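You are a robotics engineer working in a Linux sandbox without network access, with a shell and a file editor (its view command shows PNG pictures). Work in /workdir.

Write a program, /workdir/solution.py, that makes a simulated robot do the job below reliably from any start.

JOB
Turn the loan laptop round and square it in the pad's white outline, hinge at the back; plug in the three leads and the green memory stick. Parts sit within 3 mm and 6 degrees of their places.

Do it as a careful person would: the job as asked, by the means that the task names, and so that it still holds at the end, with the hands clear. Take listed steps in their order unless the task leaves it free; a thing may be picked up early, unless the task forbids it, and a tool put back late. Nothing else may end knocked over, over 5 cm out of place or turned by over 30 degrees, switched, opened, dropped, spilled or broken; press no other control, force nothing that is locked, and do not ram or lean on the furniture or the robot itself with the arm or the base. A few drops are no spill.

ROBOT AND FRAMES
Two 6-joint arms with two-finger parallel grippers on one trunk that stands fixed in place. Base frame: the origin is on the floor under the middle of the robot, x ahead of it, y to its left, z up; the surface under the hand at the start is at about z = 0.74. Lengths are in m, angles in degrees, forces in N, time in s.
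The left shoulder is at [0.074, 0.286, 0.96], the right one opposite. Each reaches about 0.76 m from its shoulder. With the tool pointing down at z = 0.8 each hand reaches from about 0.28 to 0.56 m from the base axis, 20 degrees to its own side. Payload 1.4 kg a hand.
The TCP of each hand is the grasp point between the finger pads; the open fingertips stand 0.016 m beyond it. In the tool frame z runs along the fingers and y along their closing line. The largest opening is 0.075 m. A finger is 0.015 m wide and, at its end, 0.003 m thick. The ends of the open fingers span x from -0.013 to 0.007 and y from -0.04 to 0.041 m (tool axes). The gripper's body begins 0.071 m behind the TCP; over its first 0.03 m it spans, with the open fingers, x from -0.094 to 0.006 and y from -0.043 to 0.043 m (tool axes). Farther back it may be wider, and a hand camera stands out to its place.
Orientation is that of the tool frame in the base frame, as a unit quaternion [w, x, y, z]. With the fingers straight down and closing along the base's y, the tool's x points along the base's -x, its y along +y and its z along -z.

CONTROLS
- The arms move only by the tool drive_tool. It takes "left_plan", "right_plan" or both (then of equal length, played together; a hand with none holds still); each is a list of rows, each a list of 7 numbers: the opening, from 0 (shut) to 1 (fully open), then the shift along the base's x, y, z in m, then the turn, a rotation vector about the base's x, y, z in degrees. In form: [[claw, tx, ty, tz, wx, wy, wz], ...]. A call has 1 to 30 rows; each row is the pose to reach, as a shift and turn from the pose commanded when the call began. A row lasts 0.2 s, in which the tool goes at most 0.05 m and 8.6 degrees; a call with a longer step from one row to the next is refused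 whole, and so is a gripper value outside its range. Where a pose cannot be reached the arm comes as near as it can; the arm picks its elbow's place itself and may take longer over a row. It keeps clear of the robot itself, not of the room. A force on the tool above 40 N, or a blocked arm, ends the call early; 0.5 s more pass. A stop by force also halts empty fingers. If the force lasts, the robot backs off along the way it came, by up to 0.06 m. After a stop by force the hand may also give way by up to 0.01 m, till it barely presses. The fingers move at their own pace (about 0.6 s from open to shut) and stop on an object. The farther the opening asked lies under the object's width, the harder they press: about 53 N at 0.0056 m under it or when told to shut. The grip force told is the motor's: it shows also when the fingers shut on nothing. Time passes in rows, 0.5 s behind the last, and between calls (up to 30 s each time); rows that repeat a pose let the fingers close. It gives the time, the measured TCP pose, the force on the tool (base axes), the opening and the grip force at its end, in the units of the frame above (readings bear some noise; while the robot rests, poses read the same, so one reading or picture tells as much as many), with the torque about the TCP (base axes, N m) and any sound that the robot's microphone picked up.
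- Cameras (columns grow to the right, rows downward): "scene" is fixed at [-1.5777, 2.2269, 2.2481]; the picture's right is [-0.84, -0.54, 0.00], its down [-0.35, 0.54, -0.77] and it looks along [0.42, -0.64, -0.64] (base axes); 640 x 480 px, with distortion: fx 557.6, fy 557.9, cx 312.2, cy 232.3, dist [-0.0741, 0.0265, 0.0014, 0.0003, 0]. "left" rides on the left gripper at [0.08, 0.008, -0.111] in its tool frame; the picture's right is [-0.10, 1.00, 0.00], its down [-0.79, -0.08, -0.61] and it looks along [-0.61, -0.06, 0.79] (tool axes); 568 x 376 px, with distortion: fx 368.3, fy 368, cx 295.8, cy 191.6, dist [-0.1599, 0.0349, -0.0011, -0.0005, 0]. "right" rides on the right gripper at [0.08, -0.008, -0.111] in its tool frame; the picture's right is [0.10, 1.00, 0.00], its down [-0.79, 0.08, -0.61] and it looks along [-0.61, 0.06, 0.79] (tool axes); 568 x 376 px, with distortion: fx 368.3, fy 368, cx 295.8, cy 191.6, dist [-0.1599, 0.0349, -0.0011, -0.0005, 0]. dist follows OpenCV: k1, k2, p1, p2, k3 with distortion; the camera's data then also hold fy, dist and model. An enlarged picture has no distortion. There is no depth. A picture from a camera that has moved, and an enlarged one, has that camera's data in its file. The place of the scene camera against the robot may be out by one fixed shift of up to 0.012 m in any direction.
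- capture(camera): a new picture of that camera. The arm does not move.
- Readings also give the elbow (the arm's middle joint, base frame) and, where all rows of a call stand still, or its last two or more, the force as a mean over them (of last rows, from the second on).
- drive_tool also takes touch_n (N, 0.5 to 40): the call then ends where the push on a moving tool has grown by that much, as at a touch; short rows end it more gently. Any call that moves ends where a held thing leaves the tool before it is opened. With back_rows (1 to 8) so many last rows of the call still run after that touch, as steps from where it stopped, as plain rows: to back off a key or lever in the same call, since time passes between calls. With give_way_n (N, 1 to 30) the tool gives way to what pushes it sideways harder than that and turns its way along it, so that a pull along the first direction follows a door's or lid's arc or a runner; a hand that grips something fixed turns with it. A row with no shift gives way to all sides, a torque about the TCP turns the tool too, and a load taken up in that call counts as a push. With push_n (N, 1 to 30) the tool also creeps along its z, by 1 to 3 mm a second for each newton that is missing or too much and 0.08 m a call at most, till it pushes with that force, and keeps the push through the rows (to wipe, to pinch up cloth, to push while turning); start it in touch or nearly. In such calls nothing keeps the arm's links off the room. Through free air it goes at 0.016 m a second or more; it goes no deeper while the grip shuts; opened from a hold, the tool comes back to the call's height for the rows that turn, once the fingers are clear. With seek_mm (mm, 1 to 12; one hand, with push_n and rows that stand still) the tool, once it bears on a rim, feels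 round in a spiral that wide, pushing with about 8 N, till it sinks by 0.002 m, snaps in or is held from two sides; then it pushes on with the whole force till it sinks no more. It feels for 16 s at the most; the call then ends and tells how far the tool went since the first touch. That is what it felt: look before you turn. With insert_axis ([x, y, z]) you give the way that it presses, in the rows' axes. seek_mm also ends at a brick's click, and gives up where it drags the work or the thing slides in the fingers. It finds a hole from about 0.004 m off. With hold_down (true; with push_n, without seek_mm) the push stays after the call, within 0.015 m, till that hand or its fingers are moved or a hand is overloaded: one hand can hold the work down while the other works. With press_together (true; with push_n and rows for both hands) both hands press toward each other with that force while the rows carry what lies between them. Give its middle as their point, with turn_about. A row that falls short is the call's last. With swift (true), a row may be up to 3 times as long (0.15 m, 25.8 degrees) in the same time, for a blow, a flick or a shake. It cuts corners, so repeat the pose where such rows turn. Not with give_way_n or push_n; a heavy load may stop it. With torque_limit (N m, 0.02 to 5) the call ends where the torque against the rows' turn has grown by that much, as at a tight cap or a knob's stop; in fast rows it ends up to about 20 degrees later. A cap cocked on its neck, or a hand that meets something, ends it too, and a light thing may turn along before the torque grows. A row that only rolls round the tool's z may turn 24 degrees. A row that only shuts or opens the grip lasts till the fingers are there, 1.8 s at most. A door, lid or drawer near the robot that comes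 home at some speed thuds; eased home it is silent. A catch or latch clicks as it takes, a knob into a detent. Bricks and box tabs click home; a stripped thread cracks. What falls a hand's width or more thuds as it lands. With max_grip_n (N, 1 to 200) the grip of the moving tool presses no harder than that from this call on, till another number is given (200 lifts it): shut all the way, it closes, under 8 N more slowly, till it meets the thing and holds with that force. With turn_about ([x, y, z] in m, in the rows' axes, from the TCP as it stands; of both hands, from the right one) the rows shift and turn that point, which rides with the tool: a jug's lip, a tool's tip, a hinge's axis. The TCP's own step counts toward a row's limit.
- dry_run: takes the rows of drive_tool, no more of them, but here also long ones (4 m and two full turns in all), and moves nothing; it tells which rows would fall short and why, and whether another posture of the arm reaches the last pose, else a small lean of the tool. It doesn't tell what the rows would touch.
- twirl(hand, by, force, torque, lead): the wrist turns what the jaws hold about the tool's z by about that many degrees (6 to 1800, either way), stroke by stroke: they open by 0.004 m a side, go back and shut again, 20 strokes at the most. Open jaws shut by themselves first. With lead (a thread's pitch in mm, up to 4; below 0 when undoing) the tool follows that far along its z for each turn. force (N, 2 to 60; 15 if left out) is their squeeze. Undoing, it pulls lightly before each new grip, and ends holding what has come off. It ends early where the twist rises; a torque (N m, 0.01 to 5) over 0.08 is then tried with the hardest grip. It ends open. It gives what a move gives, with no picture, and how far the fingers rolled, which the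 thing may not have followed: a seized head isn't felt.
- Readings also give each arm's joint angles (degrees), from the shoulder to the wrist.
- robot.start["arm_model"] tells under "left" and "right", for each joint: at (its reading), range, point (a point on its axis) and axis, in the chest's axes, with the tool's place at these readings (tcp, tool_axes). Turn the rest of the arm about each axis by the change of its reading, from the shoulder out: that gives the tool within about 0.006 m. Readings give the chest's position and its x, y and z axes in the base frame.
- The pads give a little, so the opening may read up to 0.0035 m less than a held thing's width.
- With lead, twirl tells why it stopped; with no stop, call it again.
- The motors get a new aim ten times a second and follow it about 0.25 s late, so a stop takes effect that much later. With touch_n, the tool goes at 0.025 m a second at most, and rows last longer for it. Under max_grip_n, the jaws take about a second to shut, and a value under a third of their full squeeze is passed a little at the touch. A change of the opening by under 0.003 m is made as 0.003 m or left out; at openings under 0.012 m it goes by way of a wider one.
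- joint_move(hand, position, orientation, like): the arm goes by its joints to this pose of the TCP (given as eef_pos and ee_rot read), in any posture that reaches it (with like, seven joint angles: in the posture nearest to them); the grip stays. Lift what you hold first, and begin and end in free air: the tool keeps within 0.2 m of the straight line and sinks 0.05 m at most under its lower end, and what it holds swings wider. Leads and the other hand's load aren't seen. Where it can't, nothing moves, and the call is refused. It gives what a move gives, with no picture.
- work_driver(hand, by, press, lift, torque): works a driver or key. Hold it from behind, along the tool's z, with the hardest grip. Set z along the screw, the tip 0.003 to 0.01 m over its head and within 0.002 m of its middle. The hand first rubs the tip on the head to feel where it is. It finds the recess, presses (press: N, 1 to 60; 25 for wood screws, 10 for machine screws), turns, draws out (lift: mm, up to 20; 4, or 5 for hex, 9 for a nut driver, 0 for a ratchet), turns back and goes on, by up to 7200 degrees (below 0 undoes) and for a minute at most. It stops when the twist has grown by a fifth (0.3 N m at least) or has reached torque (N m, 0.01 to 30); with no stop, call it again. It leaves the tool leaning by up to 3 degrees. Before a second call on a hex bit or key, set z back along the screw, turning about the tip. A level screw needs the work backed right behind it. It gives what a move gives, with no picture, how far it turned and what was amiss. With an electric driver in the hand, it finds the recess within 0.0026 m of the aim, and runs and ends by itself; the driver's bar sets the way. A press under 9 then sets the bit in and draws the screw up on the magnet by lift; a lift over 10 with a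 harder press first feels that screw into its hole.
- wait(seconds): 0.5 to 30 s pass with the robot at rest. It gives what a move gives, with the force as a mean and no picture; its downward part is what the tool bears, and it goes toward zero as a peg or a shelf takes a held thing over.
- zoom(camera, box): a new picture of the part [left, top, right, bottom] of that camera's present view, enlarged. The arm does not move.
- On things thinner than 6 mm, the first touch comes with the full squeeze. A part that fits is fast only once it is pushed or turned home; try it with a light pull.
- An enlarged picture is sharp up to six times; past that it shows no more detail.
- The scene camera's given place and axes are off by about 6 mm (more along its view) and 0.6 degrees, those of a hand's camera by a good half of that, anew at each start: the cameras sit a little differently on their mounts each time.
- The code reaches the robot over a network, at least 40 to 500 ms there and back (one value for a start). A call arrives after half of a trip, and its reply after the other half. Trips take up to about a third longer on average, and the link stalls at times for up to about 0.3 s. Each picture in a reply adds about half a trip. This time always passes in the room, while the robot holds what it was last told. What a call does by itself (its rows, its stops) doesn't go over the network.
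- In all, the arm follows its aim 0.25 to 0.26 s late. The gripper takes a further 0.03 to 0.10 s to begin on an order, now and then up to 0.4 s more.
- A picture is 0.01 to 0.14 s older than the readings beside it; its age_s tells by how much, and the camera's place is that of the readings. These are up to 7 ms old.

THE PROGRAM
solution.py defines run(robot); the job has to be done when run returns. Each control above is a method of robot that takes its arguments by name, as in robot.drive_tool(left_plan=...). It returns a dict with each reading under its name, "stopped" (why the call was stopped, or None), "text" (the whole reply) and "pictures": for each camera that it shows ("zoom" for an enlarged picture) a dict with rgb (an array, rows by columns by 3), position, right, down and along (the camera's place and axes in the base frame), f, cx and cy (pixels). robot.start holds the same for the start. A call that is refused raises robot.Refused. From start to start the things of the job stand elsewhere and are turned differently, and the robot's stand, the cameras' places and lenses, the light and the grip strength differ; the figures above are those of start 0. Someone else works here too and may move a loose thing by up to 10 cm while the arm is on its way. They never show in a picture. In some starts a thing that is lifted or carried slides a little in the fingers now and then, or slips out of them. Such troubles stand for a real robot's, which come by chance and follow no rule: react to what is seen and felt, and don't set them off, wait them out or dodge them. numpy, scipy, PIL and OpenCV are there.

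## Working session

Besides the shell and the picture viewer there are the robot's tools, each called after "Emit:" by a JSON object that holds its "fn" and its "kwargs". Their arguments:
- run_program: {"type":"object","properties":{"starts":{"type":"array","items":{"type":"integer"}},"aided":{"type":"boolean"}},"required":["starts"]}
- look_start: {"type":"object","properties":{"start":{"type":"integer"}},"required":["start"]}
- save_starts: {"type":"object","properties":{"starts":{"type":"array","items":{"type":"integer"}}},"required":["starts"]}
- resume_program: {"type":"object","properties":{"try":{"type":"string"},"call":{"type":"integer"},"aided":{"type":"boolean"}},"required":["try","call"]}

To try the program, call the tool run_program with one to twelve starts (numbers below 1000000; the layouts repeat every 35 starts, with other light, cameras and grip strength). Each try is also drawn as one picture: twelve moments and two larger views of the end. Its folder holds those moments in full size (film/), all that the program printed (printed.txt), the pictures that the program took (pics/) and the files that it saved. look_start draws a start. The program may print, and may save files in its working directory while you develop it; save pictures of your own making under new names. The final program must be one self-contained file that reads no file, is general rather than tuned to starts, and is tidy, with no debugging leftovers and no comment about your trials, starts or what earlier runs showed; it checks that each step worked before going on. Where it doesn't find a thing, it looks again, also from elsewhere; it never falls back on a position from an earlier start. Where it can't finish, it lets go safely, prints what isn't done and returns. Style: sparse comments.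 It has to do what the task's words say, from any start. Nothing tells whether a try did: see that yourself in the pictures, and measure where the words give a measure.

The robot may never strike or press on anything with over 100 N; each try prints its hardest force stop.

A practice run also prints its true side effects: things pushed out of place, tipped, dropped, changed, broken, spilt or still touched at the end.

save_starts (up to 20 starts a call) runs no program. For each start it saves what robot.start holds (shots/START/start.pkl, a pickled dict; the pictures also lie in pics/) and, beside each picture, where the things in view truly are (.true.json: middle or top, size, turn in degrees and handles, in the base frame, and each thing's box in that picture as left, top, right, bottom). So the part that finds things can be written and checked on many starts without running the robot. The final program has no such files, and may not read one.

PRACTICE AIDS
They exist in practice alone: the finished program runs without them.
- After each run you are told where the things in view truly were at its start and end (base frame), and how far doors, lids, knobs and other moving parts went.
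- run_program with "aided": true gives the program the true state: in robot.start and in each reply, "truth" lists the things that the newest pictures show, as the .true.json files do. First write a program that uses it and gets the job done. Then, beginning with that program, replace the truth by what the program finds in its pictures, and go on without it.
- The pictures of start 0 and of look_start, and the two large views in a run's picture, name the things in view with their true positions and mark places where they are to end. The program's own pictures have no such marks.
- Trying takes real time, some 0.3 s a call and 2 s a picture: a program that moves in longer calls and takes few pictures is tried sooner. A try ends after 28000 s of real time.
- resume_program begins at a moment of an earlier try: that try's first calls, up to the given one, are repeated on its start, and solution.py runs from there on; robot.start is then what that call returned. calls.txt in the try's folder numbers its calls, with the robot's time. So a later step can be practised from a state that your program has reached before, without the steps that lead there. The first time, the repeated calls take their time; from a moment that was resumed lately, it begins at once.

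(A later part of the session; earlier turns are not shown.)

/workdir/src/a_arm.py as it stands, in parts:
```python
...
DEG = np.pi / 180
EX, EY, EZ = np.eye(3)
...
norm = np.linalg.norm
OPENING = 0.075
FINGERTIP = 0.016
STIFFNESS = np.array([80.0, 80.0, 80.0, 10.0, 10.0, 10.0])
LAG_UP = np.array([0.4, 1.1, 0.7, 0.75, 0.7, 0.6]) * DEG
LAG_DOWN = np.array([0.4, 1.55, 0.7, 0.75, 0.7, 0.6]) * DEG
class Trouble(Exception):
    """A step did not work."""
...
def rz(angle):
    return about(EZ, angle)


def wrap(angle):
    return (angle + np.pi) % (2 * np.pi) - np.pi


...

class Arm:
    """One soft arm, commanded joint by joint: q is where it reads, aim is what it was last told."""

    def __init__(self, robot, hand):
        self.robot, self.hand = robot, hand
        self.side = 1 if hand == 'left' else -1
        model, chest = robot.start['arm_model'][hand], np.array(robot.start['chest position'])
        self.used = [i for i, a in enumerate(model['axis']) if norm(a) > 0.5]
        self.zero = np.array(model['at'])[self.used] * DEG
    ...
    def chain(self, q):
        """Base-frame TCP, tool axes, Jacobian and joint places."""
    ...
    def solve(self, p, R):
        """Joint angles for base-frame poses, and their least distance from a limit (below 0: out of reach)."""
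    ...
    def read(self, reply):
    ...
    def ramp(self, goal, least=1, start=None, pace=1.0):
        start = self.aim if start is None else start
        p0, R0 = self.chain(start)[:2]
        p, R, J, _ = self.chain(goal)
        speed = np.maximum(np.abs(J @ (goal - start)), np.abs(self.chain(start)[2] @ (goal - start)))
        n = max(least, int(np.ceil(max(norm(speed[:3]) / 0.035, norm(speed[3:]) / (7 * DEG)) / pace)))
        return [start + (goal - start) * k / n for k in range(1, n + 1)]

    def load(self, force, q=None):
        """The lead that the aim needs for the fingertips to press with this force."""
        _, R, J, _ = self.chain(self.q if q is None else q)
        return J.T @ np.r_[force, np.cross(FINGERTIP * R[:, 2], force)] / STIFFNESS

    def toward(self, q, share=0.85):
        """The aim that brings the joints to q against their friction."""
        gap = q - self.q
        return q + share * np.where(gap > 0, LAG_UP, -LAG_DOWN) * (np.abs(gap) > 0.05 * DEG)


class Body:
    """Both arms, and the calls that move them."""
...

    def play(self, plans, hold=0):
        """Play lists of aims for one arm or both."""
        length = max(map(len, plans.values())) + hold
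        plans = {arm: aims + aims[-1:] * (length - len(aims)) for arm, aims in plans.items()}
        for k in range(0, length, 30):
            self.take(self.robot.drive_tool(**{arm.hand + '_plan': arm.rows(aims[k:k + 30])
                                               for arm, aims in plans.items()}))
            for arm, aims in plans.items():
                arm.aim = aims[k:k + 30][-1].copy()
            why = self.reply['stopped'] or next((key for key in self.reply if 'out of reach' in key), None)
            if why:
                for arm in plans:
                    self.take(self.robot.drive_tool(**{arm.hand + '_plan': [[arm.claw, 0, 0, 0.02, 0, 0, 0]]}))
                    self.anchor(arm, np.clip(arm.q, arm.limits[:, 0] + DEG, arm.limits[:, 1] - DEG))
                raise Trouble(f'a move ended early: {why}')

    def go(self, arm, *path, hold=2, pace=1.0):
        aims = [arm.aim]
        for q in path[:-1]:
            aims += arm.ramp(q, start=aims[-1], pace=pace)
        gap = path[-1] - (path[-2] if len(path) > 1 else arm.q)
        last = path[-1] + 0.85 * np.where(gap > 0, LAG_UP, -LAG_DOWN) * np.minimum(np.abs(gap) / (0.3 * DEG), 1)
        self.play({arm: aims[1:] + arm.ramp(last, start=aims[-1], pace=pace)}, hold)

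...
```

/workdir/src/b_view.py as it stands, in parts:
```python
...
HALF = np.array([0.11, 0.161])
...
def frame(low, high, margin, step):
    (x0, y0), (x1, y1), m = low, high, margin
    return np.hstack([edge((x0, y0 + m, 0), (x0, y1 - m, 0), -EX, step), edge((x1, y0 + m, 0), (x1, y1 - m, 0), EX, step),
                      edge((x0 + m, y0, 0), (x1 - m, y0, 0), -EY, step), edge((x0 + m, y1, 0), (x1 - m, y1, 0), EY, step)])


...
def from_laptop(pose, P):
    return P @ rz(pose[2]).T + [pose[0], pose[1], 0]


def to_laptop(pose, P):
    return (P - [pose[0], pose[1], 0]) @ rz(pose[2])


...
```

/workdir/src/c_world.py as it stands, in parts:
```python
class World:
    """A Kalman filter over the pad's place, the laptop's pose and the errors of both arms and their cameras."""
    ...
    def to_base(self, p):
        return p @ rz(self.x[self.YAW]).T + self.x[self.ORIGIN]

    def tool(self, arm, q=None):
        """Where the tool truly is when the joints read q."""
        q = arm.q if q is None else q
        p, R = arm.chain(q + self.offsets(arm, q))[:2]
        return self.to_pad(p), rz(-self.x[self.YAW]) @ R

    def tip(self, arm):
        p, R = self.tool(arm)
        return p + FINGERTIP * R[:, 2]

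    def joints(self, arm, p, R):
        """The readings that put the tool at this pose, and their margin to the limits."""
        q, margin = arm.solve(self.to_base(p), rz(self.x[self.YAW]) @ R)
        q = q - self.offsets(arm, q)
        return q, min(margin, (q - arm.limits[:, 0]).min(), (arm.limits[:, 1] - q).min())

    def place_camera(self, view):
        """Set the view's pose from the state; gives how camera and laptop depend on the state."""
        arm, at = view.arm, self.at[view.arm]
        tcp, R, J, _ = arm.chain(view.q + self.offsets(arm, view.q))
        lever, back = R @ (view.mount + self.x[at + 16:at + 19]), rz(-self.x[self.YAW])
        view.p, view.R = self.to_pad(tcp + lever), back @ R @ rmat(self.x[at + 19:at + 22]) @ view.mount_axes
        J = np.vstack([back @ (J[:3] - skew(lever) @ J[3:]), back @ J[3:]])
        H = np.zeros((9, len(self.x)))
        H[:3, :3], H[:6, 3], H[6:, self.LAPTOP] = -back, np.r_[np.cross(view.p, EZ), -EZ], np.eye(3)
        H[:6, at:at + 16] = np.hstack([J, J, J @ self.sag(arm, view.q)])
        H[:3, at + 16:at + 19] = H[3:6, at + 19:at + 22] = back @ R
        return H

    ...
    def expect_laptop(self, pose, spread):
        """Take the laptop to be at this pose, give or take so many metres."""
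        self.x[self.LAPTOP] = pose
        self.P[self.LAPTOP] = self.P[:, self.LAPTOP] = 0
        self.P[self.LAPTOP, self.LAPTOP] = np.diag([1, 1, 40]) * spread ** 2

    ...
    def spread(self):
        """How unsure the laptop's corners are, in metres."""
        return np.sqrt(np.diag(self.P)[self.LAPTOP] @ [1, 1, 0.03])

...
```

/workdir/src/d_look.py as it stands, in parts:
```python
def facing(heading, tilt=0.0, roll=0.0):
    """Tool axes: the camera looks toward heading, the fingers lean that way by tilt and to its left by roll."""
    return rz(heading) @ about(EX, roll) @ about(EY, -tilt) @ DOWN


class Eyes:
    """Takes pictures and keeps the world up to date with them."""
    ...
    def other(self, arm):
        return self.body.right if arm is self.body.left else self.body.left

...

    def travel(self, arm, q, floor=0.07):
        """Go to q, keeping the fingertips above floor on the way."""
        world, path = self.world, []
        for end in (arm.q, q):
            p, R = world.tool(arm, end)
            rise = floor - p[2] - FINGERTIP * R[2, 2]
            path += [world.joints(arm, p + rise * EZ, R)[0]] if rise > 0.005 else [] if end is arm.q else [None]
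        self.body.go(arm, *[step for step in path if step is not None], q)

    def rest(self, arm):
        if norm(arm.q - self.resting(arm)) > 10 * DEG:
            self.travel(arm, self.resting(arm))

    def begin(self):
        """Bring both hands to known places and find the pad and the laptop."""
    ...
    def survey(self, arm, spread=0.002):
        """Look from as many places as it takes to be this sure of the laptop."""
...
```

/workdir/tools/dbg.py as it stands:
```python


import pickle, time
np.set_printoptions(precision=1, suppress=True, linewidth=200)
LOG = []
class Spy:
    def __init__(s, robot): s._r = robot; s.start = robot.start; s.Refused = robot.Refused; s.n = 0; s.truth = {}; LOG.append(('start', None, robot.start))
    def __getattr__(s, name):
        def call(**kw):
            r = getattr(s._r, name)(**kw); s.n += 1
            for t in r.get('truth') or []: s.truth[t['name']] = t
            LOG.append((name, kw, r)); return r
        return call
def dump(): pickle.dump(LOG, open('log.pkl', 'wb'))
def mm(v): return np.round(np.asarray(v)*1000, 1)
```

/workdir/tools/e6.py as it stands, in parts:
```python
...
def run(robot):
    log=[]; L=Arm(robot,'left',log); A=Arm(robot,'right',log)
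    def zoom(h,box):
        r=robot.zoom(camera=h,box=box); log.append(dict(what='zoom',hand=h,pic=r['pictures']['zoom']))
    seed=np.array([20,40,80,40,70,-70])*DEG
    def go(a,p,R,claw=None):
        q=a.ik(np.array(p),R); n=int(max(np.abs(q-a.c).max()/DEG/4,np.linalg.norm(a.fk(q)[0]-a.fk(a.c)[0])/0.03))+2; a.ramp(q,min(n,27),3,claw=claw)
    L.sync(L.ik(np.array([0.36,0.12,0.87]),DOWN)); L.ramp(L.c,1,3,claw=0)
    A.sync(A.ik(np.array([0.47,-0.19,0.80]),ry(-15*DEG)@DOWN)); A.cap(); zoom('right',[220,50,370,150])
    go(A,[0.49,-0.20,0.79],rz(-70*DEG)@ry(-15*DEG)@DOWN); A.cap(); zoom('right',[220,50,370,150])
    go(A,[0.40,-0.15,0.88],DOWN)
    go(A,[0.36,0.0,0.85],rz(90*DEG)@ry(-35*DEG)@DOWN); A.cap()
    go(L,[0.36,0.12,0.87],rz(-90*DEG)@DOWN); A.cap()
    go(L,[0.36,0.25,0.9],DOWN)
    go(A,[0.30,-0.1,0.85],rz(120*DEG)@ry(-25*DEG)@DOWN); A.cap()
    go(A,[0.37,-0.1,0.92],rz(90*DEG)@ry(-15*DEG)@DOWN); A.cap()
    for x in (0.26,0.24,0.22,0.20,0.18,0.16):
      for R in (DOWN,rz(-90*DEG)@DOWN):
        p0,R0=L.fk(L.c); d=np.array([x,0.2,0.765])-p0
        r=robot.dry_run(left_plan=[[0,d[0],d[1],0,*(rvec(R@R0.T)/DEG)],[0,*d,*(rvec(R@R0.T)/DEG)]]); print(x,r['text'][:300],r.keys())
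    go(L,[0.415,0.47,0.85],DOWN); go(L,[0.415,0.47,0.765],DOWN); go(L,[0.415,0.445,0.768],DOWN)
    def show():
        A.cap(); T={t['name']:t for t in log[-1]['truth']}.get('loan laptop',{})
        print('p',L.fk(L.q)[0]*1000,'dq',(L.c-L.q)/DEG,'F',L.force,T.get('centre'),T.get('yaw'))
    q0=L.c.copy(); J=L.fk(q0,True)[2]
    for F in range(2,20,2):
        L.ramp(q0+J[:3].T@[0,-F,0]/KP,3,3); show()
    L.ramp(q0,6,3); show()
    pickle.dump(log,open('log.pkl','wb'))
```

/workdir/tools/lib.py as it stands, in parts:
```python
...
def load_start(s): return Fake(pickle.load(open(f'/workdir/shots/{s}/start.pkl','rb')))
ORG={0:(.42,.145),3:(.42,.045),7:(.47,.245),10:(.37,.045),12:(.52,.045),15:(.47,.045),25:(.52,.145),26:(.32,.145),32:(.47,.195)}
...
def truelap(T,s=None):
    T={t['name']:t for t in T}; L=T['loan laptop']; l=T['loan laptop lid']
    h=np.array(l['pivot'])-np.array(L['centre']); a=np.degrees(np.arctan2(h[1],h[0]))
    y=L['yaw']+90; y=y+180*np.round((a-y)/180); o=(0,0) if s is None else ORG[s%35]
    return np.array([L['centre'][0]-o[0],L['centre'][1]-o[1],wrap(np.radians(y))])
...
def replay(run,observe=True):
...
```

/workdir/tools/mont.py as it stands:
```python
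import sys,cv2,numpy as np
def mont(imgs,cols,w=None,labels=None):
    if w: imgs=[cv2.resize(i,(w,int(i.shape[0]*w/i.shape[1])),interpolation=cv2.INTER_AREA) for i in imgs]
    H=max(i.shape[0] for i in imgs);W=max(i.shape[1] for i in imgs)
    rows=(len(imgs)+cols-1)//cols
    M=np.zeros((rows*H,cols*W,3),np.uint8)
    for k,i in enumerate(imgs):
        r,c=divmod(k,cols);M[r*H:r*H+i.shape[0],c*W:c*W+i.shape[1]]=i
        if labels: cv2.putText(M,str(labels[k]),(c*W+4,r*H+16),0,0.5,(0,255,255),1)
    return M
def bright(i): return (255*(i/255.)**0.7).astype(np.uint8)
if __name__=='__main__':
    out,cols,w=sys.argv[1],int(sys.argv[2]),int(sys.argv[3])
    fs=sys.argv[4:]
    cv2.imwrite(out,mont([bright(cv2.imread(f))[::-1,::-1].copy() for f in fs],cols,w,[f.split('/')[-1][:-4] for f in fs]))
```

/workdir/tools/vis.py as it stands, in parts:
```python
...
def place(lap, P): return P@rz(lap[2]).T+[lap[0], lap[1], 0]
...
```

```bash
cd /workdir && python3 - <<'E'
import re
s=open('src/a_arm.py').read()
s=s.replace('''    def toward(self, q, share=0.85):
        """The aim that brings the joints to q against their friction."""
        gap = q - self.q
        return q + share * np.where(gap > 0, LAG_UP, -LAG_DOWN) * (np.abs(gap) > 0.05 * DEG)

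''','')
s=s.replace('''        gap = path[-1] - (path[-2] if len(path) > 1 else arm.q)
        last = path[-1] + 0.85 * np.where(gap > 0, LAG_UP, -LAG_DOWN) * np.minimum(np.abs(gap) / (0.3 * DEG), 1)
''','''        last = path[-1] + lead(path[-1] - (path[-2] if len(path) > 1 else arm.q))
''')
s=s.replace('''class Arm:''','''def lead(way):
    """How far the aim has to be ahead of joints that go this way, against their friction."""
    return 0.85 * np.where(way > 0, LAG_UP, -LAG_DOWN) * np.minimum(np.abs(way) / (0.3 * DEG), 1)


class Arm:''')
s=s.replace("FINGERTIP = 0.016\n","FINGERTIP = np.array([0.005, 0, 0.016])\n")
s=s.replace("np.cross(FINGERTIP * R[:, 2], force)","np.cross(R @ FINGERTIP, force)")
s=s.replace('''np.r_[force, np.cross(R @ FINGERTIP, force)] / STIFFNESS

''','''np.r_[force, np.cross(R @ FINGERTIP, force)] / STIFFNESS

    def step(self, shift):
        """The joints' turn that shifts the tool by a little."""
        return np.linalg.solve(self.chain(self.q)[2], np.r_[shift, 0, 0, 0])


''')
open('src/a_arm.py','w').write(s)
s=open('src/c_world.py').read()
s=s.replace("return p + FINGERTIP * R[:, 2]","return p + R @ FINGERTIP")
s=s.replace('''    def place_camera(self''','''    def reach(self, arm, tip, R):
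        """The readings that put the fingertips at this place."""
        q, margin = self.joints(arm, tip - R @ FINGERTIP, R)
        if margin < 0:
            raise Trouble(f"a place is out of the {arm.hand} hand's reach")
        return q

    def place_camera(self''')
open('src/c_world.py','w').write(s)
s=open('src/d_look.py').read()
a=s.index("    def travel("); b=s.index("    def rest(")
s=s[:a]+'''    def travel(self, arm, *path, floor=0.06):
        """Go through path, rising first if the fingertips are below floor."""
        p, R = self.world.tool(arm)
        rise = floor - self.world.tip(arm)[2]
        first = [self.world.joints(arm, p + rise * EZ, R)[0]] if rise > 0.005 else []
        self.body.go(arm, *first, *path)

'''+s[b:]
open('src/d_look.py','w').write(s)
E
cat > src/e_push.py <<'E'


def slide(pose, twist, length):
    """The laptop's pose after a push of this length; the twist is in its own frame."""
    turn = twist[..., 2] * length
    way, angle = length * np.sinc(turn / (2 * np.pi)), pose[..., 2] + turn / 2
    cos, sin = np.cos(angle) * way, np.sin(angle) * way
    return pose + np.stack([cos * twist[..., 0] - sin * twist[..., 1], sin * twist[..., 0] + cos * twist[..., 1], turn], -1)


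def carried(pose, P):
    """Points of the laptop, seen from above, for many poses at once."""
    cos, sin = np.cos(pose[..., 2]), np.sin(pose[..., 2])
    return pose[..., :2] + np.stack([cos * P[..., 0] - sin * P[..., 1], sin * P[..., 0] + cos * P[..., 1]], -1)


def misfit(pose):
    return norm(pose[..., :2], axis=-1) + 0.2 * np.abs(wrap(pose[..., 2]))


class Pusher:
    """Moves the laptop by pushing at its sides with shut fingers."""

    GYRATION, FRICTION, HEIGHT, STAND_OFF = 0.155, 5.5, 0.009, 0.016
    TILTS = (0.13, 0.2, 0.35, 0.47, 0.53, 0.585, 0.635), (-15, -3, 0, 8, 17, 28, 40)

    def __init__(self, eyes):
        self.eyes, self.body, self.world = eyes, eyes.body, eyes.world
        rows = []
        for axis, sign, share, slant in itertools.product((0, 1), (-1, 1), np.linspace(-1, 1, 9), (0, -0.2, 0.2)):
            out = sign * np.eye(3)[axis]
            contact = out * HALF[axis] + np.eye(3)[1 - axis] * share * (HALF[1 - axis] - 0.028)
            force = rz(slant) @ -out
            spin = np.cross(contact, force)[2] / self.GYRATION ** 2
            speed = -(force + spin * np.cross(EZ, contact)) @ out
            rows.append((contact, out, force * self.FRICTION / np.hypot(1, spin * self.GYRATION),
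                         np.r_[force[:2], spin] / speed, np.full(3, abs(slant))))
        self.contact, self.out, self.force, self.twist, slants = np.array(rows).transpose(1, 0, 2)
        self.slanted = slants[:, 0] > 0

    def strain(self, arm, tip):
        """How far the arm has to stretch to these places; infinite where the hand may not go."""
        base = tip + self.world.x[:2]
        r = norm(base - arm.points[0, :2], axis=-1)
        clear = (base[..., 0] > 0.185) & (arm.side * base[..., 1] > -0.15) & (tip[..., 0] < 0.2) & (tip[..., 1] > -0.235)
        return np.where(clear & (r > self.TILTS[0][0]) & (r < self.TILTS[0][-1]), r, np.inf)

    def plan(self, pose, barred, depth=4, width=40):
        """The first stroke (arm, contact, length) of the best series that a beam search finds."""
        poses, costs, firsts, best = pose[None], np.zeros(1), None, (np.inf, None)
        fee = min(0.07 * misfit(pose), 0.012)
        for _ in range(depth):
            lengths = np.minimum(misfit(poses), 0.13)[:, None, None] * np.array([0.15, 0.3, 0.45, 0.6, 0.8, 1.0, 1.2])
            start = poses[:, None, None]
            end, half = (slide(start, self.twist[:, None], lengths * share) for share in (1, 0.5))
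            tips = carried(start, (self.contact + self.STAND_OFF * self.out)[:, None]), carried(end, self.contact[:, None])
            strains = np.array([np.maximum(*(self.strain(arm, tip) for tip in tips)) for arm in self.body.arms])
            if firsts is None:
                for arm, contact in barred:
                    strains[self.body.arms.index(arm), :, norm(self.contact - contact, axis=1) < 0.01] = np.inf
            cost = costs[:, None, None] + fee + lengths * (0.15 + 0.06 * self.slanted[:, None] + 0.3 * np.maximum(
                strains.min(0).clip(0, 1) - 0.55, 0)) + 3 * (self.trespass(half) + self.trespass(end))
            cost[np.isinf(strains.min(0))] = np.inf
            total = (cost + misfit(end)).ravel()
            order = np.argsort(total)[:8 * width]
            cells = np.round(end.reshape(-1, 3)[order] * [1, 1, 0.2] / min(0.12 * misfit(pose), 0.02))
            order = order[np.sort(np.unique(cells, axis=0, return_index=True)[1])][:width]
            order = order[np.isfinite(total[order])]
            if not len(order):
                break
            n, k, m = np.unravel_index(order, cost.shape)
            firsts = ([firsts[i] for i in n] if firsts else
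                      [(self.body.arms[strains[:, 0, i, j].argmin()], i, lengths[0, 0, j]) for i, j in zip(k, m)])
            poses, costs = end[n, k, m], cost[n, k, m]
            best = min(best, (total[order[0]], firsts[0]), key=lambda item: item[0])
        if best[1] is None:
            raise Trouble('no side of the laptop is in reach')
        return best[1]

    @staticmethod
    def trespass(pose):
        """How far the laptop would stand toward the leaflet, the plugs or the table's edges."""
        cos, sin = np.abs(np.cos(pose[..., 2])), np.abs(np.sin(pose[..., 2]))
        x, y, a, b = pose[..., 0], pose[..., 1], HALF[0] * cos + HALF[1] * sin, HALF[0] * sin + HALF[1] * cos
        return sum(np.maximum(over, 0) for over in (x + a - 0.235, -0.215 - y + b, -0.225 - x + a, y + b - 0.44))

    def hand_at(self, arm, tip):
        """Tool axes for working at this place: in the arm's own plane, leaning out as far as it needs."""
        way = self.world.to_base(tip)[:2] - arm.points[0, :2]
        return facing(np.arctan2(way[1], way[0]), np.interp(norm(way), *self.TILTS) * DEG)

    def touching(self, arm, k, pose, gap=0.0, rise=0.0):
        """Joint angles with the fingers at contact k of a laptop at this pose, and the force for sliding it."""
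        contact, out = from_laptop(pose, self.contact[k]), rz(pose[2]) @ self.out[k]
        R = self.hand_at(arm, contact)
        finger = np.array([[0, 0.003, 0], [-0.006, 0.003, 0], [0.002, 0.007, -0.017], [-0.014, 0.007, -0.017]])
        flank = (np.vstack([finger, finger * [1, -1, 1]]) @ R.T @ -out).max()
        tip = contact + (gap + flank) * out + (self.HEIGHT + rise) * EZ
        force = rz(pose[2]) @ self.force[k] - 0.6 * norm(self.force[k]) * max(R[:, 2] @ out, 0) * EZ
        return self.world.reach(arm, tip, R), force

    def stroke(self, arm, k, length):
        """Carry out one push; tells whether the hand could go there."""
        body, world, pose = self.body, self.world, self.world.laptop
        along = lambda s, **offsets: self.touching(arm, k, slide(pose, self.twist[k], s), **offsets)
        above, beside = (along(0, gap=self.STAND_OFF - 0.004, rise=rise)[0] for rise in (0.045, 0))
        if not body.can_go(arm, above, beside, along(length)[0]):
            return False
        self.eyes.rest(self.eyes.other(arm))
        self.eyes.travel(arm, above, (above + beside) / 2, beside)
        if world.tip(arm)[2] > self.HEIGHT + 0.009:
            return True
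        q, force = along(0, gap=-0.002)
        body.play({arm: arm.ramp(q + arm.load(0.45 * force), 3)}, hold=2)
        if length > 0.03 or misfit(slide(pose, self.twist[k], length)) > 0.06:
            steps = np.linspace(0, length - 0.005, 2 + int(length / 0.01))
            path = [along(s) for s in np.r_[steps, length + 0.005]]
            aims = [q + arm.load(force, q) + lead(ahead - q) for (q, force), (ahead, _) in zip(path, path[1:])]
            body.play({arm: arm.ramp(aims[0], 2) + aims[1:]}, hold=1)
        else:
            length = self.nudge(arm, k, pose, force, length)
        clear = [along(length, gap=gap, rise=rise)[0] for gap, rise in ((0.012, 0.002), (0.016, 0.02), (0.016, 0.05))]
        body.go(arm, *clear, hold=0)
        world.expect_laptop(slide(pose, self.twist[k], length), 0.001 + 0.12 * length)
        return True

    def nudge(self, arm, k, pose, force, length):
        """Tap the laptop along in steps that shrink toward the end; gives how far it went."""
        inward = rz(pose[2]) @ -self.out[k]
        way = rz(pose[2]) @ (self.twist[k] * [1, 1, 0] + self.twist[k, 2] * np.cross(EZ, self.contact[k]))
        rest, start, gone, strength = arm.aim, None, 0.0, 0.3
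        for _ in range(45):
            aim = rest + arm.step(gone * way)
            self.body.play({arm: [aim + arm.load(strength * force), aim]}, hold=1)
            start = self.world.tip(arm) if start is None else start
            step = (self.world.tip(arm) - start) @ inward - gone
            gone += step
            left = length - gone
            if left < max(0.0003, 0.4 * step):
                break
            strength += 0.15 if step < 0.1 * left else 0.05 if step < 0.3 * left else -0.15 if step > 0.8 * left else 0
            strength = min(strength, 2.2)
        return gone

    def square(self, within=0.0012, angle=0.5 * DEG):
        """Push until the laptop stands in the outline."""
        barred = []
        for _ in range(45):
            pose = self.world.laptop
            if norm(pose[:2]) < within and abs(pose[2]) < angle:
                return
            arm, k, length = self.plan(pose, barred)
            if self.stroke(arm, k, length):
                barred = []
                self.eyes.survey(arm, max(0.001, 0.05 * misfit(self.world.laptop)))
            else:
                barred.append((arm, self.contact[k]))
        raise Trouble('the laptop would not settle in the outline')
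E
python3 - <<'E'
s=open('/workdir/src/a_arm.py').read()
s=s.replace('''    def go(self, arm''','''    def can_go(self, arm, *path):
        return 'every row is in reach' in self.robot.dry_run(**{arm.hand + '_plan': arm.rows(path)})

    def go(self, arm''')
open('/workdir/src/a_arm.py','w').write(s)
E
cat > tools/t_plan.py <<'E'
from lib import *
rng=np.random.default_rng(0); N=[]
for s in range(35):
    rb=load_start(s); b=Body(rb); w=World(b); e=Eyes(b,w); p=Pusher(e); w.x[:2]=ORG[s]
    pose=truelap(json.load(open(glob.glob(f'shots/{s}/pics/*scene.true.json')[0]))['things']+json.load(open(glob.glob(f'shots/{s}/pics/*left.true.json')[0]))['things']+json.load(open(glob.glob(f'shots/{s}/pics/*right.true.json')[0]))['things'],s)
    p0=pose.copy(); t=time.time(); out=[]; tr=0
    for n in range(40):
        if norm(pose[:2])<0.0012 and abs(wrap(pose[2]))<0.5*DEG: break
        arm,k,L=p.plan(pose*[1,1,0]+[0,0,wrap(pose[2])],[])
        try:
            for ss in (0,L): p.touching(arm,k,slide(pose,p.twist[k],ss)); p.touching(arm,k,slide(pose,p.twist[k],ss),0.016,0.05)
        except Trouble as x: out.append('!')
        tw=p.twist[k]+rng.normal(size=3)*[0.12,0.12,0.5]; LL=L+rng.normal()*(0.005 if L>0.03 or misfit(pose)>0.08 else 0.0006)
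        pose=slide(pose,tw,LL); out.append(f'{arm.hand[0]}{L*1000:.0f}'); tr=max(tr,p.trespass(pose))
    N.append(n); print(s,ORG[s],np.round(p0*[1000,1000,1/DEG]),n,round(tr,3),round((time.time()-t)/max(n,1),2),' '.join(out))
print(np.mean(N))
E
./py tools/t_plan.py
```

```text
0 (0.42, 0.145) [ 55. -52. 157.] 10 0.036 0.03 r156 l156 r156 l130 l130 r39 ! l104 l19 l6 l13
1 (0.37, 0.195) [ 40. -66.  96.] 14 0 0.02 l156 l104 l130 l130 l53 l40 l10 l3 l1 l1 l1 l1 l1 l1
2 (0.37, 0.195) [ 14.  36. -69.] 8 0 0.02 l104 l130 l78 l75 l27 l15 l3 l2
3 (0.42, 0.045) [ 46. 141. -42.] 5 0 0.02 l156 r101 ! l36 l21 ! l2
4 (0.37, 0.145) [ 40.  45. -69.] 8 0 0.02 l104 l104 l73 l81 l65 l19 r5 l4
5 (0.37, 0.195) [ 15. 134. -41.] 4 0 0.02 l78 l130 l15 l4
6 (0.37, 0.245) [20. 65. 13.] 7 0 0.02 l68 l33 l12 l3 l2 l1 l1
7 (0.47, 0.245) [  12.  209. -146.] 10 0.019 0.03 l78 l156 l156 l156 l156 ! l130 l66 l24 l5 ! l2
8 (0.37, 0.245) [-1. 23. 16.] 5 0 0.02 l63 l23 l10 l5 l5
9 (0.37, 0.195) [-31.  85. -80.] 8 0 0.02 l156 l104 l130 l78 l45 l49 l22 l6
10 (0.37, 0.045) [ 41.  98. -17.] 4 0 0.02 l104 l6 r11 l2
11 (0.47, 0.095) [ -37.  196. -166.] 9 0.013 0.03 l104 l130 l156 ! l156 l156 ! l78 r60 ! l5 ! l3
12 (0.52, 0.045) [ 11.  35. 164.] 11 0.022 0.02 ! r104 l156 r156 l78 l104 r104 l130 l52 r12 ! l10 l2
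Traceback (most recent call last):
  File "/workdir/tools/t_plan.py", line 5, in <module>
    pose=truelap(json.load(open(glob.glob(f'shots/{s}/pics/*scene.true.json')[0]))['things']+json.load(open(glob.glob(f'shots/{s}/pics/*left.true.json')[0]))['things']+json.load(open(glob.glob(f'shots/{s}/pics/*right.true.json')[0]))['things'],s)
  File "/workdir/tools/lib.py", line 12, in truelap
    T={t['name']:t for t in T}; L=T['loan laptop']; l=T['loan laptop lid']
                                                      ~^^^^^^^^^^^^^^^^^^^
KeyError: 'loan laptop lid'
```

```bash
cd /workdir && cat > tools/t1.py <<'E'
from lib import *
rb=load_start(0); b=Body(rb); a=b.left; print(a.limits/DEG)
for r in (0.11,0.13,0.16,0.2,0.25,0.3,0.35,0.4,0.45,0.47,0.5,0.53,0.56,0.585,0.61,0.635,0.66):
    o=[]
    for z in (0.75,0.80):
        ok=[t for t in range(-30,60) if a.solve(np.array([0.06+r,0.3,z])-facing(0,t*DEG)@FINGERTIP,facing(0,t*DEG))[1]>4*DEG]
        o.append((ok[0],ok[-1]) if ok else None)
    print(r,o)
E
./py tools/t1.py
```

```text
[[-148.  173.]
 [ -88.  118.]
 [   2.  175.]
 [ -88.   88.]
 [   2.  178.]
 [-118.  118.]]
0.11 [(-30, 11), (-30, 22)]
0.13 [(-30, 15), (-30, 25)]
0.16 [(-30, 21), (-30, 29)]
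0.2 [(-30, 29), (-30, 36)]
0.25 [(-30, 40), (-30, 44)]
0.3 [(-30, 54), (-30, 54)]
0.35 [(-26, 59), (-23, 59)]
0.4 [(-17, 59), (-14, 59)]
0.45 [(-6, 59), (-4, 59)]
0.47 [(-1, 59), (0, 59)]
0.5 [(5, 59), (7, 59)]
0.53 [(12, 59), (14, 59)]
0.56 [(19, 59), (20, 59)]
0.585 [(24, 59), (26, 59)]
0.61 [(30, 59), (31, 59)]
0.635 [(35, 59), (37, 59)]
0.66 [(41, 59), (42, 59)]
```

```bash
cd /workdir && sed -i 's/(-15, -3, 0, 8, 17, 28, 40)/(-15, -3, 0, 8, 19, 31, 42)/; s/R = self.hand_at(arm, contact)/R = self.hand_at(arm, contact + self.STAND_OFF * out)/' src/e_push.py
sed -i 's/^for s in range(35):/for s in [s for s in range(35) if s!=13]:/' tools/t_plan.py; ./py tools/t_plan.py
cat > tools/e10.py <<'E'
ORG={0:(.42,.145),3:(.42,.045),7:(.47,.245),10:(.37,.045),12:(.52,.045),15:(.47,.045),25:(.52,.145),26:(.32,.145),32:(.47,.195)}
def run(robot):
    robot = Spy(robot)
    try: go(robot)
    finally: dump()
def lapt(robot, w):
    t = robot.truth.get('loan laptop'); o = np.round((w.x[:2]-[0.02, 0.045])/0.05)*0.05+[0.02, 0.045]
    return (mm(t['centre'][:2]-o), t['yaw']+90) if t else None
def go(robot):
    b = Body(robot); w = World(b); e = Eyes(b, w); p = Pusher(e)
    e.begin(); print(w.laptop*[1000, 1000, 1/DEG], mm(w.x[:3]))
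    stroke, nudge = p.stroke, p.nudge
    def s2(arm, k, L):
        pose = w.laptop
        print(f'call {robot.n} est', pose*[1000, 1000, 1/DEG], mm(w.spread()), 'true', lapt(robot, w))
        print('    ', arm.hand, mm(p.contact[k])[:2], p.force[k][:2], mm(L), '->', slide(pose, p.twist[k], L)*[1000, 1000, 1/DEG])
        r = stroke(arm, k, L)
        if not r: print('     barred')
        return r
    def n2(arm, *a):
        n = robot.n; g = nudge(arm, *a); print('     nudged', mm(g), robot.n-n, 'z', mm(w.tip(arm)[2])); return g
    p.stroke, p.nudge = s2, n2
    p.square()
    print(f'END call {robot.n} est', w.laptop*[1000, 1000, 1/DEG], mm(w.spread()), 'true', lapt(robot, w))
E
./build tools/dbg.py tools/e10.py
```

```text
0 (0.42, 0.145) [ 55. -52. 157.] 10 0.036 0.02 r156 l156 r156 l130 l130 r39 l104 l19 l6 l13
1 (0.37, 0.195) [ 40. -66.  96.] 14 0 0.02 l156 l104 l130 l130 l53 l40 l10 l3 l1 l1 l1 l1 l1 l1
2 (0.37, 0.195) [ 14.  36. -69.] 8 0 0.02 l104 l130 l78 l75 l27 l15 l3 l2
3 (0.42, 0.045) [ 46. 141. -42.] 5 0 0.02 l156 r101 l36 l21 l2
4 (0.37, 0.145) [ 40.  45. -69.] 8 0 0.02 l104 l104 l73 l81 l65 l19 r5 l4
5 (0.37, 0.195) [ 15. 134. -41.] 4 0 0.01 l78 l130 l15 l4
6 (0.37, 0.245) [20. 65. 13.] 7 0 0.01 l68 l33 l12 l3 l2 l1 l1
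7 (0.47, 0.245) [  12.  209. -146.] 10 0.019 0.02 l78 l156 l156 l156 l156 l130 l66 l24 l5 l2
8 (0.37, 0.245) [-1. 23. 16.] 5 0 0.02 l63 l23 l10 l5 l5
9 (0.37, 0.195) [-31.  85. -80.] 8 0 0.02 l156 l104 l130 l78 l45 l49 l22 l6
10 (0.37, 0.045) [ 41.  98. -17.] 4 0 0.01 l104 l6 r11 l2
11 (0.47, 0.095) [ -37.  196. -166.] 9 0.013 0.02 l104 l130 l156 l156 l156 l78 r60 l5 l3
12 (0.52, 0.045) [ 11.  35. 164.] 11 0.022 0.02 r104 l156 r156 l78 l104 r104 l130 l52 r12 l10 l2
14 (0.37, 0.195) [  27.  -25. -124.] 8 0.014 0.02 l156 l156 l156 l104 l39 l79 l8 l6
15 (0.47, 0.045) [ 36. 121. 176.] 10 0.019 0.02 l156 r58 l156 r156 l104 l156 l54 r37 l10 l10
16 (0.37, 0.095) [  10.   30. -113.] 10 0 0.02 l156 l156 l130 l78 l93 l80 l6 l3 l4 l1
17 (0.42, 0.195) [ 25. 143. 161.] 12 0.005 0.02 l156 l156 l156 l156 l130 l130 l44 l25 l5 l2 l2 l2
18 (0.37, 0.145) [ 45. 135.  -5.] 6 0 0.01 l130 r19 l23 l4 r5 r1
19 (0.47, 0.095) [  8. 147. -63.] 9 0.027 0.02 l104 l156 r78 l44 l6 l8 l2 r1 r1
20 (0.42, 0.145) [  -6.   53. -135.] 9 0.017 0.02 l156 l156 l78 l104 l130 l130 l28 l2 l1
21 (0.42, 0.245) [-19. 185. -71.] 7 0 0.02 l130 l78 l156 l25 l12 l4 l1
22 (0.37, 0.145) [ 38.  67. -76.] 7 0.021 0.02 l156 l104 l156 l32 l18 l3 r1
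23 (0.37, 0.095) [ -9.  -5. 152.] 9 0 0.02 l104 r156 l156 l130 l104 l30 l50 r25 l10
24 (0.37, 0.245) [ 48. 145.  37.] 8 0 0.02 l104 l130 l31 l17 l6 l3 l2 l2
25 (0.52, 0.145) [ 33. -37. -84.] 8 0 0.02 l130 l78 l156 l104 r22 l11 l2 r2
26 (0.32, 0.145) [  1. 174.  52.] 5 0 0.02 l130 l130 l7 r3 l2
27 (0.47, 0.145) [  22.    6. -180.] 9 0.008 0.02 l130 l156 l156 l156 l156 l78 l72 r4 l1
28 (0.42, 0.245) [ 28. 196.  25.] 6 0 0.02 l156 l83 l21 l44 l11 l5
29 (0.47, 0.145) [ 21.  74. -97.] 9 0.003 0.02 l156 l130 l104 l104 l24 r12 l13 l2 r1
30 (0.37, 0.195) [49.  7. 80.] 8 0.016 0.02 l78 r156 l104 r52 l20 l16 l5 l1
31 (0.37, 0.145) [  26.    3. -140.] 9 0.008 0.02 l156 l156 l156 l104 l156 l104 r12 l9 l4
32 (0.47, 0.195) [ 20. 142.   1.] 4 0 0.01 l130 l12 l10 l1
33 (0.42, 0.195) [ 27.  98. 174.] 12 0.015 0.02 l156 l78 l156 l156 l130 l130 l76 l46 l20 l11 l1 l1
34 (0.42, 0.145) [ 30. -33. -69.] 7 0 0.02 l156 l156 r48 l30 l5 l5 l2
8.088235294117647
```

Emit:
{"fn": "run_program", "kwargs": {"starts": [18,0], "aided": true}}

```text
start 18: the program crashed; ended at 57 s after 29 calls; force stops 0; side effects: loan laptop lid is still touched; picture: runs/015_start18/film.png
truly, at the start (base frame, m): loan laptop middle [0.415, 0.28, 0.751], turned -95.0 degrees; black power plug middle [0.493, -0.189, 0.746], turned -2.0 degrees; yellow network plug middle [0.422, -0.13, 0.746], turned 0.0 degrees; white screen plug middle [0.349, -0.139, 0.745], turned 7.0 degrees; white screen lead middle [0.495, -0.3, 0.743]; yellow network lead middle [0.537, -0.251, 0.743]; loan laptop lid middle [0.414, 0.281, 0.764], turned to -0.0 degrees (shut 0.0, open 110.0); black power lead middle [0.586, -0.23, 0.743]
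truly, at the end (base frame, m): loan laptop middle [0.393, 0.167, 0.751], turned -93.0 degrees; black power plug middle [0.493, -0.189, 0.746], turned -2.0 degrees; yellow network plug middle [0.422, -0.13, 0.746], turned 0.0 degrees; white screen plug middle [0.349, -0.139, 0.745], turned 7.0 degrees; loan laptop lid middle [0.392, 0.167, 0.764], turned to -0.0 degrees (shut 0.0, open 110.0); white screen lead middle [0.495, -0.3, 0.743]; loan desk leaflet middle [0.734, 0.27, 0.873], turned -90.0 degrees; yellow network lead middle [0.537, -0.251, 0.743]
truly, parts that move: loan laptop lid turns from 0 (shut) to 110 (open) degrees: -0 at the start, -0 to -0 on the way, -0 at the end
[ 44.8 135.5  -5. ] [376.9 141.3 741.3]
call 8 est [ 44.8 135.5  -5. ] 1.0 true (array([ 45., 135.]), -5.0)
     left [ 20.5 161. ] [-1.1 -5.4] 130.0 -> [11.1  5.8 -1.2]
call 16 est [23.9 24.5 -3.9] 0.7 true (array([23., 24.]), -4.0)
     left [-61.5 161. ] [ 0.  -5.1] 28.6 -> [23.  -0.2 -0.2]
Traceback (most recent call last):
  File "solution.py", line 1028, in run
    try: go(robot)
         ~~^^^^^^^
  File "solution.py", line 1047, in go
    p.square()
    ~~~~~~~~^^
  File "solution.py", line 1004, in square
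    if self.stroke(arm, k, length):
       ~~~~~~~~~~~^^^^^^^^^^^^^^^^
  File "solution.py", line 1041, in s2
    r = stroke(arm, k, L)
  File "solution.py", line 972, in stroke
    length = self.nudge(arm, k, pose, force, length)
  File "solution.py", line 1045, in n2
    n = robot.n; g = nudge(arm, *a); print('     nudged', mm(g), robot.n-n, 'z', mm(w.tip(arm)[2])); return g
                     ~~~~~^^^^^^^^^
  File "solution.py", line 985, in nudge
    self.body.play({arm: [aim + arm.load(strength * force), aim]}, hold=1)
    ~~~~~~~~~~~~~~^^^^^^^^^^^^^^^^^^^^^^^^^^^^^^^^^^^^^^^^^^^^^^^^^^^^^^^^
  File "solution.py", line 181, in play
    self.take(self.robot.drive_tool(**{arm.hand + '_plan': arm.rows(aims[k:k + 30])
              ~~~~~~~~~~~~~~~~~~~~~^^^^^^^^^^^^^^^^^^^^^^^^^^^^^^^^^^^^^^^^^^^^^^^^
  File "solution.py", line 1019, in call
    r = getattr(s._r, name)(**kw); s.n += 1
Refused: row 1 steps farther than a row can; nothing moved

start 0: the program crashed; ended at 157 s after 75 calls; force stops 0; side effects: loan laptop lid is still touched; picture: runs/015_start0/film.png
truly, at the start (base frame, m): loan laptop middle [0.475, 0.093, 0.751], turned 67.0 degrees; black power plug middle [0.568, -0.19, 0.746], turned 2.0 degrees; yellow network plug middle [0.502, -0.153, 0.746], turned 6.0 degrees; white screen plug middle [0.408, -0.2, 0.745], turned 5.0 degrees; green memory stick middle [0.298, -0.21, 0.745], turned 7.0 degrees; loan laptop lid middle [0.476, 0.093, 0.764], turned to -0.0 degrees (shut 0.0, open 110.0); white screen lead middle [0.552, -0.334, 0.743]; yellow network lead middle [0.604, -0.27, 0.743]; black power lead middle [0.648, -0.235, 0.743]
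truly, at the end (base frame, m): loan laptop middle [0.431, 0.161, 0.751], turned -84.0 degrees; black power plug middle [0.568, -0.19, 0.746], turned 2.0 degrees; yellow network plug middle [0.502, -0.153, 0.746], turned 6.0 degrees; white screen plug middle [0.408, -0.2, 0.745], turned 5.0 degrees; green memory stick middle [0.298, -0.21, 0.745], turned 7.0 degrees; loan laptop lid middle [0.43, 0.161, 0.764], turned to -0.0 degrees (shut 0.0, open 110.0); loan desk leaflet middle [0.784, 0.273, 0.873], turned -91.0 degrees; white screen lead middle [0.552, -0.334, 0.743]; yellow network lead middle [0.604, -0.27, 0.743]
truly, parts that move: loan laptop lid turns from 0 (shut) to 110 (open) degrees: -0 at the start, -0 to -0 on the way, -0 at the end
[ 37.7 -41.7 112.3] 0.9 true (array([ 37., -42.]), 112.0)
     left [-110.    99.8] [4.3 0.9] 156.0 -> [ 4.2 57.2 82.2]
call 31 est [19.4 44.9 84.3] 1.0 true (array([18., 44.]), 84.0)
     left [110.  -99.8] [-4.6  0. ] 130.0 -> [ -6.8 -42.7  62.4]
call 38 est [  4.7 -20.6  65.5] 0.9 true (array([  4., -21.]), 66.0)
     left [-110.    99.8] [4.3 0.9] 104.0 -> [32.2 43.9 45.4]
call 45 est [30.2 29.4 49.9] 0.7 true (array([30., 29.]), 50.0)
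     right [ -82. -161.] [-0.9  4.4] 130.0 -> [-40.7  92.   24.3]
call 53 est [-22.9  85.5  30.2] 1.1 true (array([-23.,  86.]), 30.0)
     left [ 82. 161.] [ 0.9 -4.4] 130.0 -> [22.7  2.7  4.6]
call 61 est [10.7 16.8  6.3] 0.9 true (array([11., 17.]), 6.0)
     left [ 82. 161.] [ 0.  -4.9] 18.8 -> [11.9  2.2  3.4]
Traceback (most recent call last):
  File "solution.py", line 1028, in run
    try: go(robot)
         ~~^^^^^^^
  File "solution.py", line 1047, in go
    p.square()
    ~~~~~~~~^^
  File "solution.py", line 1004, in square
    if self.stroke(arm, k, length):
       ~~~~~~~~~~~^^^^^^^^^^^^^^^^
  File "solution.py", line 1041, in s2
    r = stroke(arm, k, L)
  File "solution.py", line 972, in stroke
    length = self.nudge(arm, k, pose, force, length)
  File "solution.py", line 1045, in n2
    n = robot.n; g = nudge(arm, *a); print('     nudged', mm(g), robot.n-n, 'z', mm(w.tip(arm)[2])); return g
                     ~~~~~^^^^^^^^^
  File "solution.py", line 985, in nudge
    self.body.play({arm: [aim + arm.load(strength * force), aim]}, hold=1)
    ~~~~~~~~~~~~~~^^^^^^^^^^^^^^^^^^^^^^^^^^^^^^^^^^^^^^^^^^^^^^^^^^^^^^^^
  File "solution.py", line 181, in play
    self.take(self.robot.drive_tool(**{arm.hand + '_plan': arm.rows(aims[k:k + 30])
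              ~~~~~~~~~~~~~~~~~~~~~^^^^^^^^^^^^^^^^^^^^^^^^^^^^^^^^^^^^^^^^^^^^^^^^
  File "solution.py", line 1019, in call
    r = getattr(s._r, name)(**kw); s.n += 1
Refused: row 1 steps farther than a row can; nothing moved
```

```bash
cd /workdir && cat > tools/t1.py <<'E'
from lib import *
for run,a0 in (('015_start18',16),('015_start0',61)):
  for i,name,kw,r,v,b,w in replay(run):
    if i>a0 and name=='drive_tool':
        A=b.left; rows=np.array(kw['left_plan']); T={t['name']:t for t in r['truth']}
        print(i,len(rows),(to_laptop(w.laptop,w.tip(A))*1000),A.force,rows[0,1:4]*1000,norm(rows[0,4:]).round(1),T.get('loan laptop',{}).get('centre'),r['clock'])
E
./py tools/t1.py
```

```text
18 14 [-63.9 178.3   7.3] [-0.8 -0.6  0.2] [14.5 27.8 -9.8] 3.1 [0.393, 0.169, 0.751] 42.1
19 5 [-61.3 166.6   8. ] [1.2 4.1 0.2] [ 0.3 -7.7  2.1] 0.7 [0.393, 0.169, 0.751] 44.0
20 3 [-61.4 166.5   8. ] [1.9 4.2 1.6] [-1.8 -6.7  0.2] 1.7 [0.393, 0.169, 0.751] 45.4
21 3 [-61.5 166.4   8.1] [ 0.9  2.3 -0.3] [ -2.7 -10.    0.3] 2.5 [0.393, 0.169, 0.751] 46.8
22 3 [-61.5 166.4   8.1] [ 0.3  2.5 -1.1] [ -3.7 -13.4   0.5] 3.3 [0.393, 0.169, 0.751] 48.2
23 3 [-61.6 166.5   8. ] [ 0.7  1.7 -0.2] [ -4.5 -16.6   0.8] 4.1 [0.393, 0.169, 0.751] 49.6
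24 3 [-61.5 166.6   8. ] [1.5 3.2 0.1] [ -5.4 -19.7   1.1] 5.0 [0.393, 0.169, 0.751] 51.0
25 3 [-61.7 166.5   8.1] [ 1.6  3.7 -1.4] [ -6.4 -23.1   1.4] 5.8 [0.393, 0.169, 0.751] 52.4
26 3 [-61.4 166.1   8.2] [2.  2.1 0.7] [ -7.4 -26.5   1.7] 6.6 [0.393, 0.169, 0.751] 53.8
27 3 [-61.7 165.5   8. ] [4.2 1.9 1.5] [ -8.4 -30.    2.1] 7.4 [0.393, 0.168, 0.751] 55.2
28 3 [-62.5 163.1   8.1] [2.3 2.4 0. ] [ -9.5 -33.5   2.6] 8.2 [0.393, 0.167, 0.751] 56.6
63 16 [ 81.8 180.2   7.2] [ 1.1 -0.1  0.9] [20.2  8.5 -4.4] 1.3 [0.431, 0.162, 0.751] 141.6
64 5 [ 82.  166.9   7.6] [1.2 3.  0.8] [ 2.2 -8.5  3.2] 0.8 [0.431, 0.162, 0.751] 143.3
65 3 [ 81.9 166.8   7.6] [0.7 2.2 2. ] [ 0.6 -8.2  0.6] 1.6 [0.431, 0.162, 0.751] 144.7
66 3 [ 81.9 166.9   7.5] [1.6 1.6 1.5] [  0.8 -12.2   0.9] 2.3 [0.431, 0.162, 0.751] 146.0
67 3 [ 81.9 167.    7.6] [-0.5  2.5 -0.2] [  1.  -16.2   1.2] 3.1 [0.431, 0.162, 0.751] 147.3
68 3 [ 81.9 166.9   7.7] [-0.3  2.1  0.5] [  1.2 -20.3   1.6] 3.9 [0.431, 0.162, 0.751] 148.7
69 3 [ 81.9 167.    7.7] [-0.1  2.3  1. ] [  1.4 -24.5   2.1] 4.7 [0.431, 0.162, 0.751] 150.0
70 3 [ 81.8 167.    7.7] [-1.9  1.7 -0.2] [  1.5 -28.4   2.5] 5.5 [0.431, 0.162, 0.751] 151.3
71 3 [ 82.  166.8   7.7] [-0.7  1.1  0.9] [  1.6 -32.5   3. ] 6.2 [0.431, 0.162, 0.751] 152.7
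72 3 [ 82.  166.7   7.7] [-1.1  1.7  1.7] [  1.8 -36.8   3.5] 7.0 [0.431, 0.161, 0.751] 154.0
73 3 [ 82.1 166.4   7.8] [ 1.8  1.7 -0.1] [  1.8 -40.8   4.1] 7.8 [0.431, 0.161, 0.751] 155.4
74 3 [ 82.3 166.2   7.6] [1.1 2.4 1.7] [  1.9 -45.    4.7] 8.6 [0.431, 0.161, 0.751] 156.7
```

```bash
cd /workdir && python3 - <<'E'
s=open('src/a_arm.py').read()
s=s.replace('''    def play(self, plans, hold=0):''','''    def play(self, plans, hold=0, **options):''')
s=s.replace('''                                               for arm, aims in plans.items()}))''','''                                               for arm, aims in plans.items()}, **options))''')
open('src/a_arm.py','w').write(s)
s=open('src/e_push.py').read()
a=s.index("        q, force = along(0, gap=-0.002)"); b=s.index("        clear = [")
s=s[:a]+'''        q, force = along(0, gap=-0.002)
        body.play({arm: arm.ramp(q + arm.load(0.45 * force), 3)}, hold=2)
        if length > 0.02 or misfit(slide(pose, self.twist[k], length)) > 0.06:
            length = self.sweep(arm, k, pose, length - 0.003)
        else:
            length = self.nudge(arm, k, pose, force, length)
'''+s[b:]
s=s.replace('''    def nudge(self''','''    def sweep(self, arm, k, pose, length):
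        """Slide the laptop along in one move, and learn what force that takes; gives how far it went."""
        steps = np.r_[np.linspace(0, length, 3 + int(length / 0.01)), length + 0.008]
        path = [self.touching(arm, k, slide(pose, self.twist[k], s)) for s in steps]
        aims = [q + arm.load(self.effort * force, q) + lead(ahead - q) for (q, force), (ahead, _) in zip(path, path[1:])]
        self.body.play({arm: arm.ramp(aims[0], 2) + aims[1:]}, hold=1)
        end = slide(pose, self.twist[k], length)
        short = (self.world.tip(arm) - self.world.tip(arm, path[-2][0])) @ rz(end[2]) @ self.out[k]
        self.effort = np.clip(self.effort + np.clip(18 * short, -0.15, 0.15), 0.7, 1.8)
        return length - np.clip(short, -0.02, 0.03)

    def nudge(self''')
s=s.replace("        self.slanted = slants[:, 0] > 0\n","        self.slanted, self.effort = slants[:, 0] > 0, 1.15\n")
s=s.replace("arm.aim, None, 0.0, 0.3","arm.aim, None, 0.0, 0.6 * self.effort")
s=s.replace("aim]}, hold=1)\n            start","aim]}, hold=1, swift=True)\n            start")
s=s.replace("strength += 0.15 if step < 0.1 * left else 0.05 if step < 0.3 * left else -0.15 if step > 0.8 * left else 0\n            strength = min(strength, 2.2)","strength += 0.2 if step < 0.1 * left else 0.07 if step < 0.3 * left else -0.2 if step > 0.8 * left else 0\n            strength = min(strength, 2.4 * self.effort, 15 / norm(force))")
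s=s.replace("[[0, 0.003, 0], [-0.006, 0.003, 0], [0.002, 0.007, -0.017], [-0.014, 0.007, -0.017]]","[[0.001, 0.003, 0], [-0.006, 0.003, 0], [0.002, 0.007, -0.017], [-0.014, 0.007, -0.017]]")
open('src/e_push.py','w').write(s)
s=open('src/c_world.py').read()
s=s.replace('''    def tip(self, arm):
        p, R = self.tool(arm)''','''    def tip(self, arm, q=None):
        p, R = self.tool(arm, q)''')
open('src/c_world.py','w').write(s)
s=open('tools/e10.py').read()
s=s.replace("mm(w.spread()), 'true', lapt(robot, w))\n        print('    '","mm(w.spread()), 'true', lapt(robot, w), round(p.effort, 2))\n        print('    '")
s=s.replace("'z', mm(w.tip(arm)[2]))","'tip', mm(to_laptop(slide(a[1], p.twist[a[0]], g), w.tip(arm))))")
open('tools/e10.py','w').write(s)
E
./build tools/dbg.py tools/e10.py
```

```text
(no output)
```

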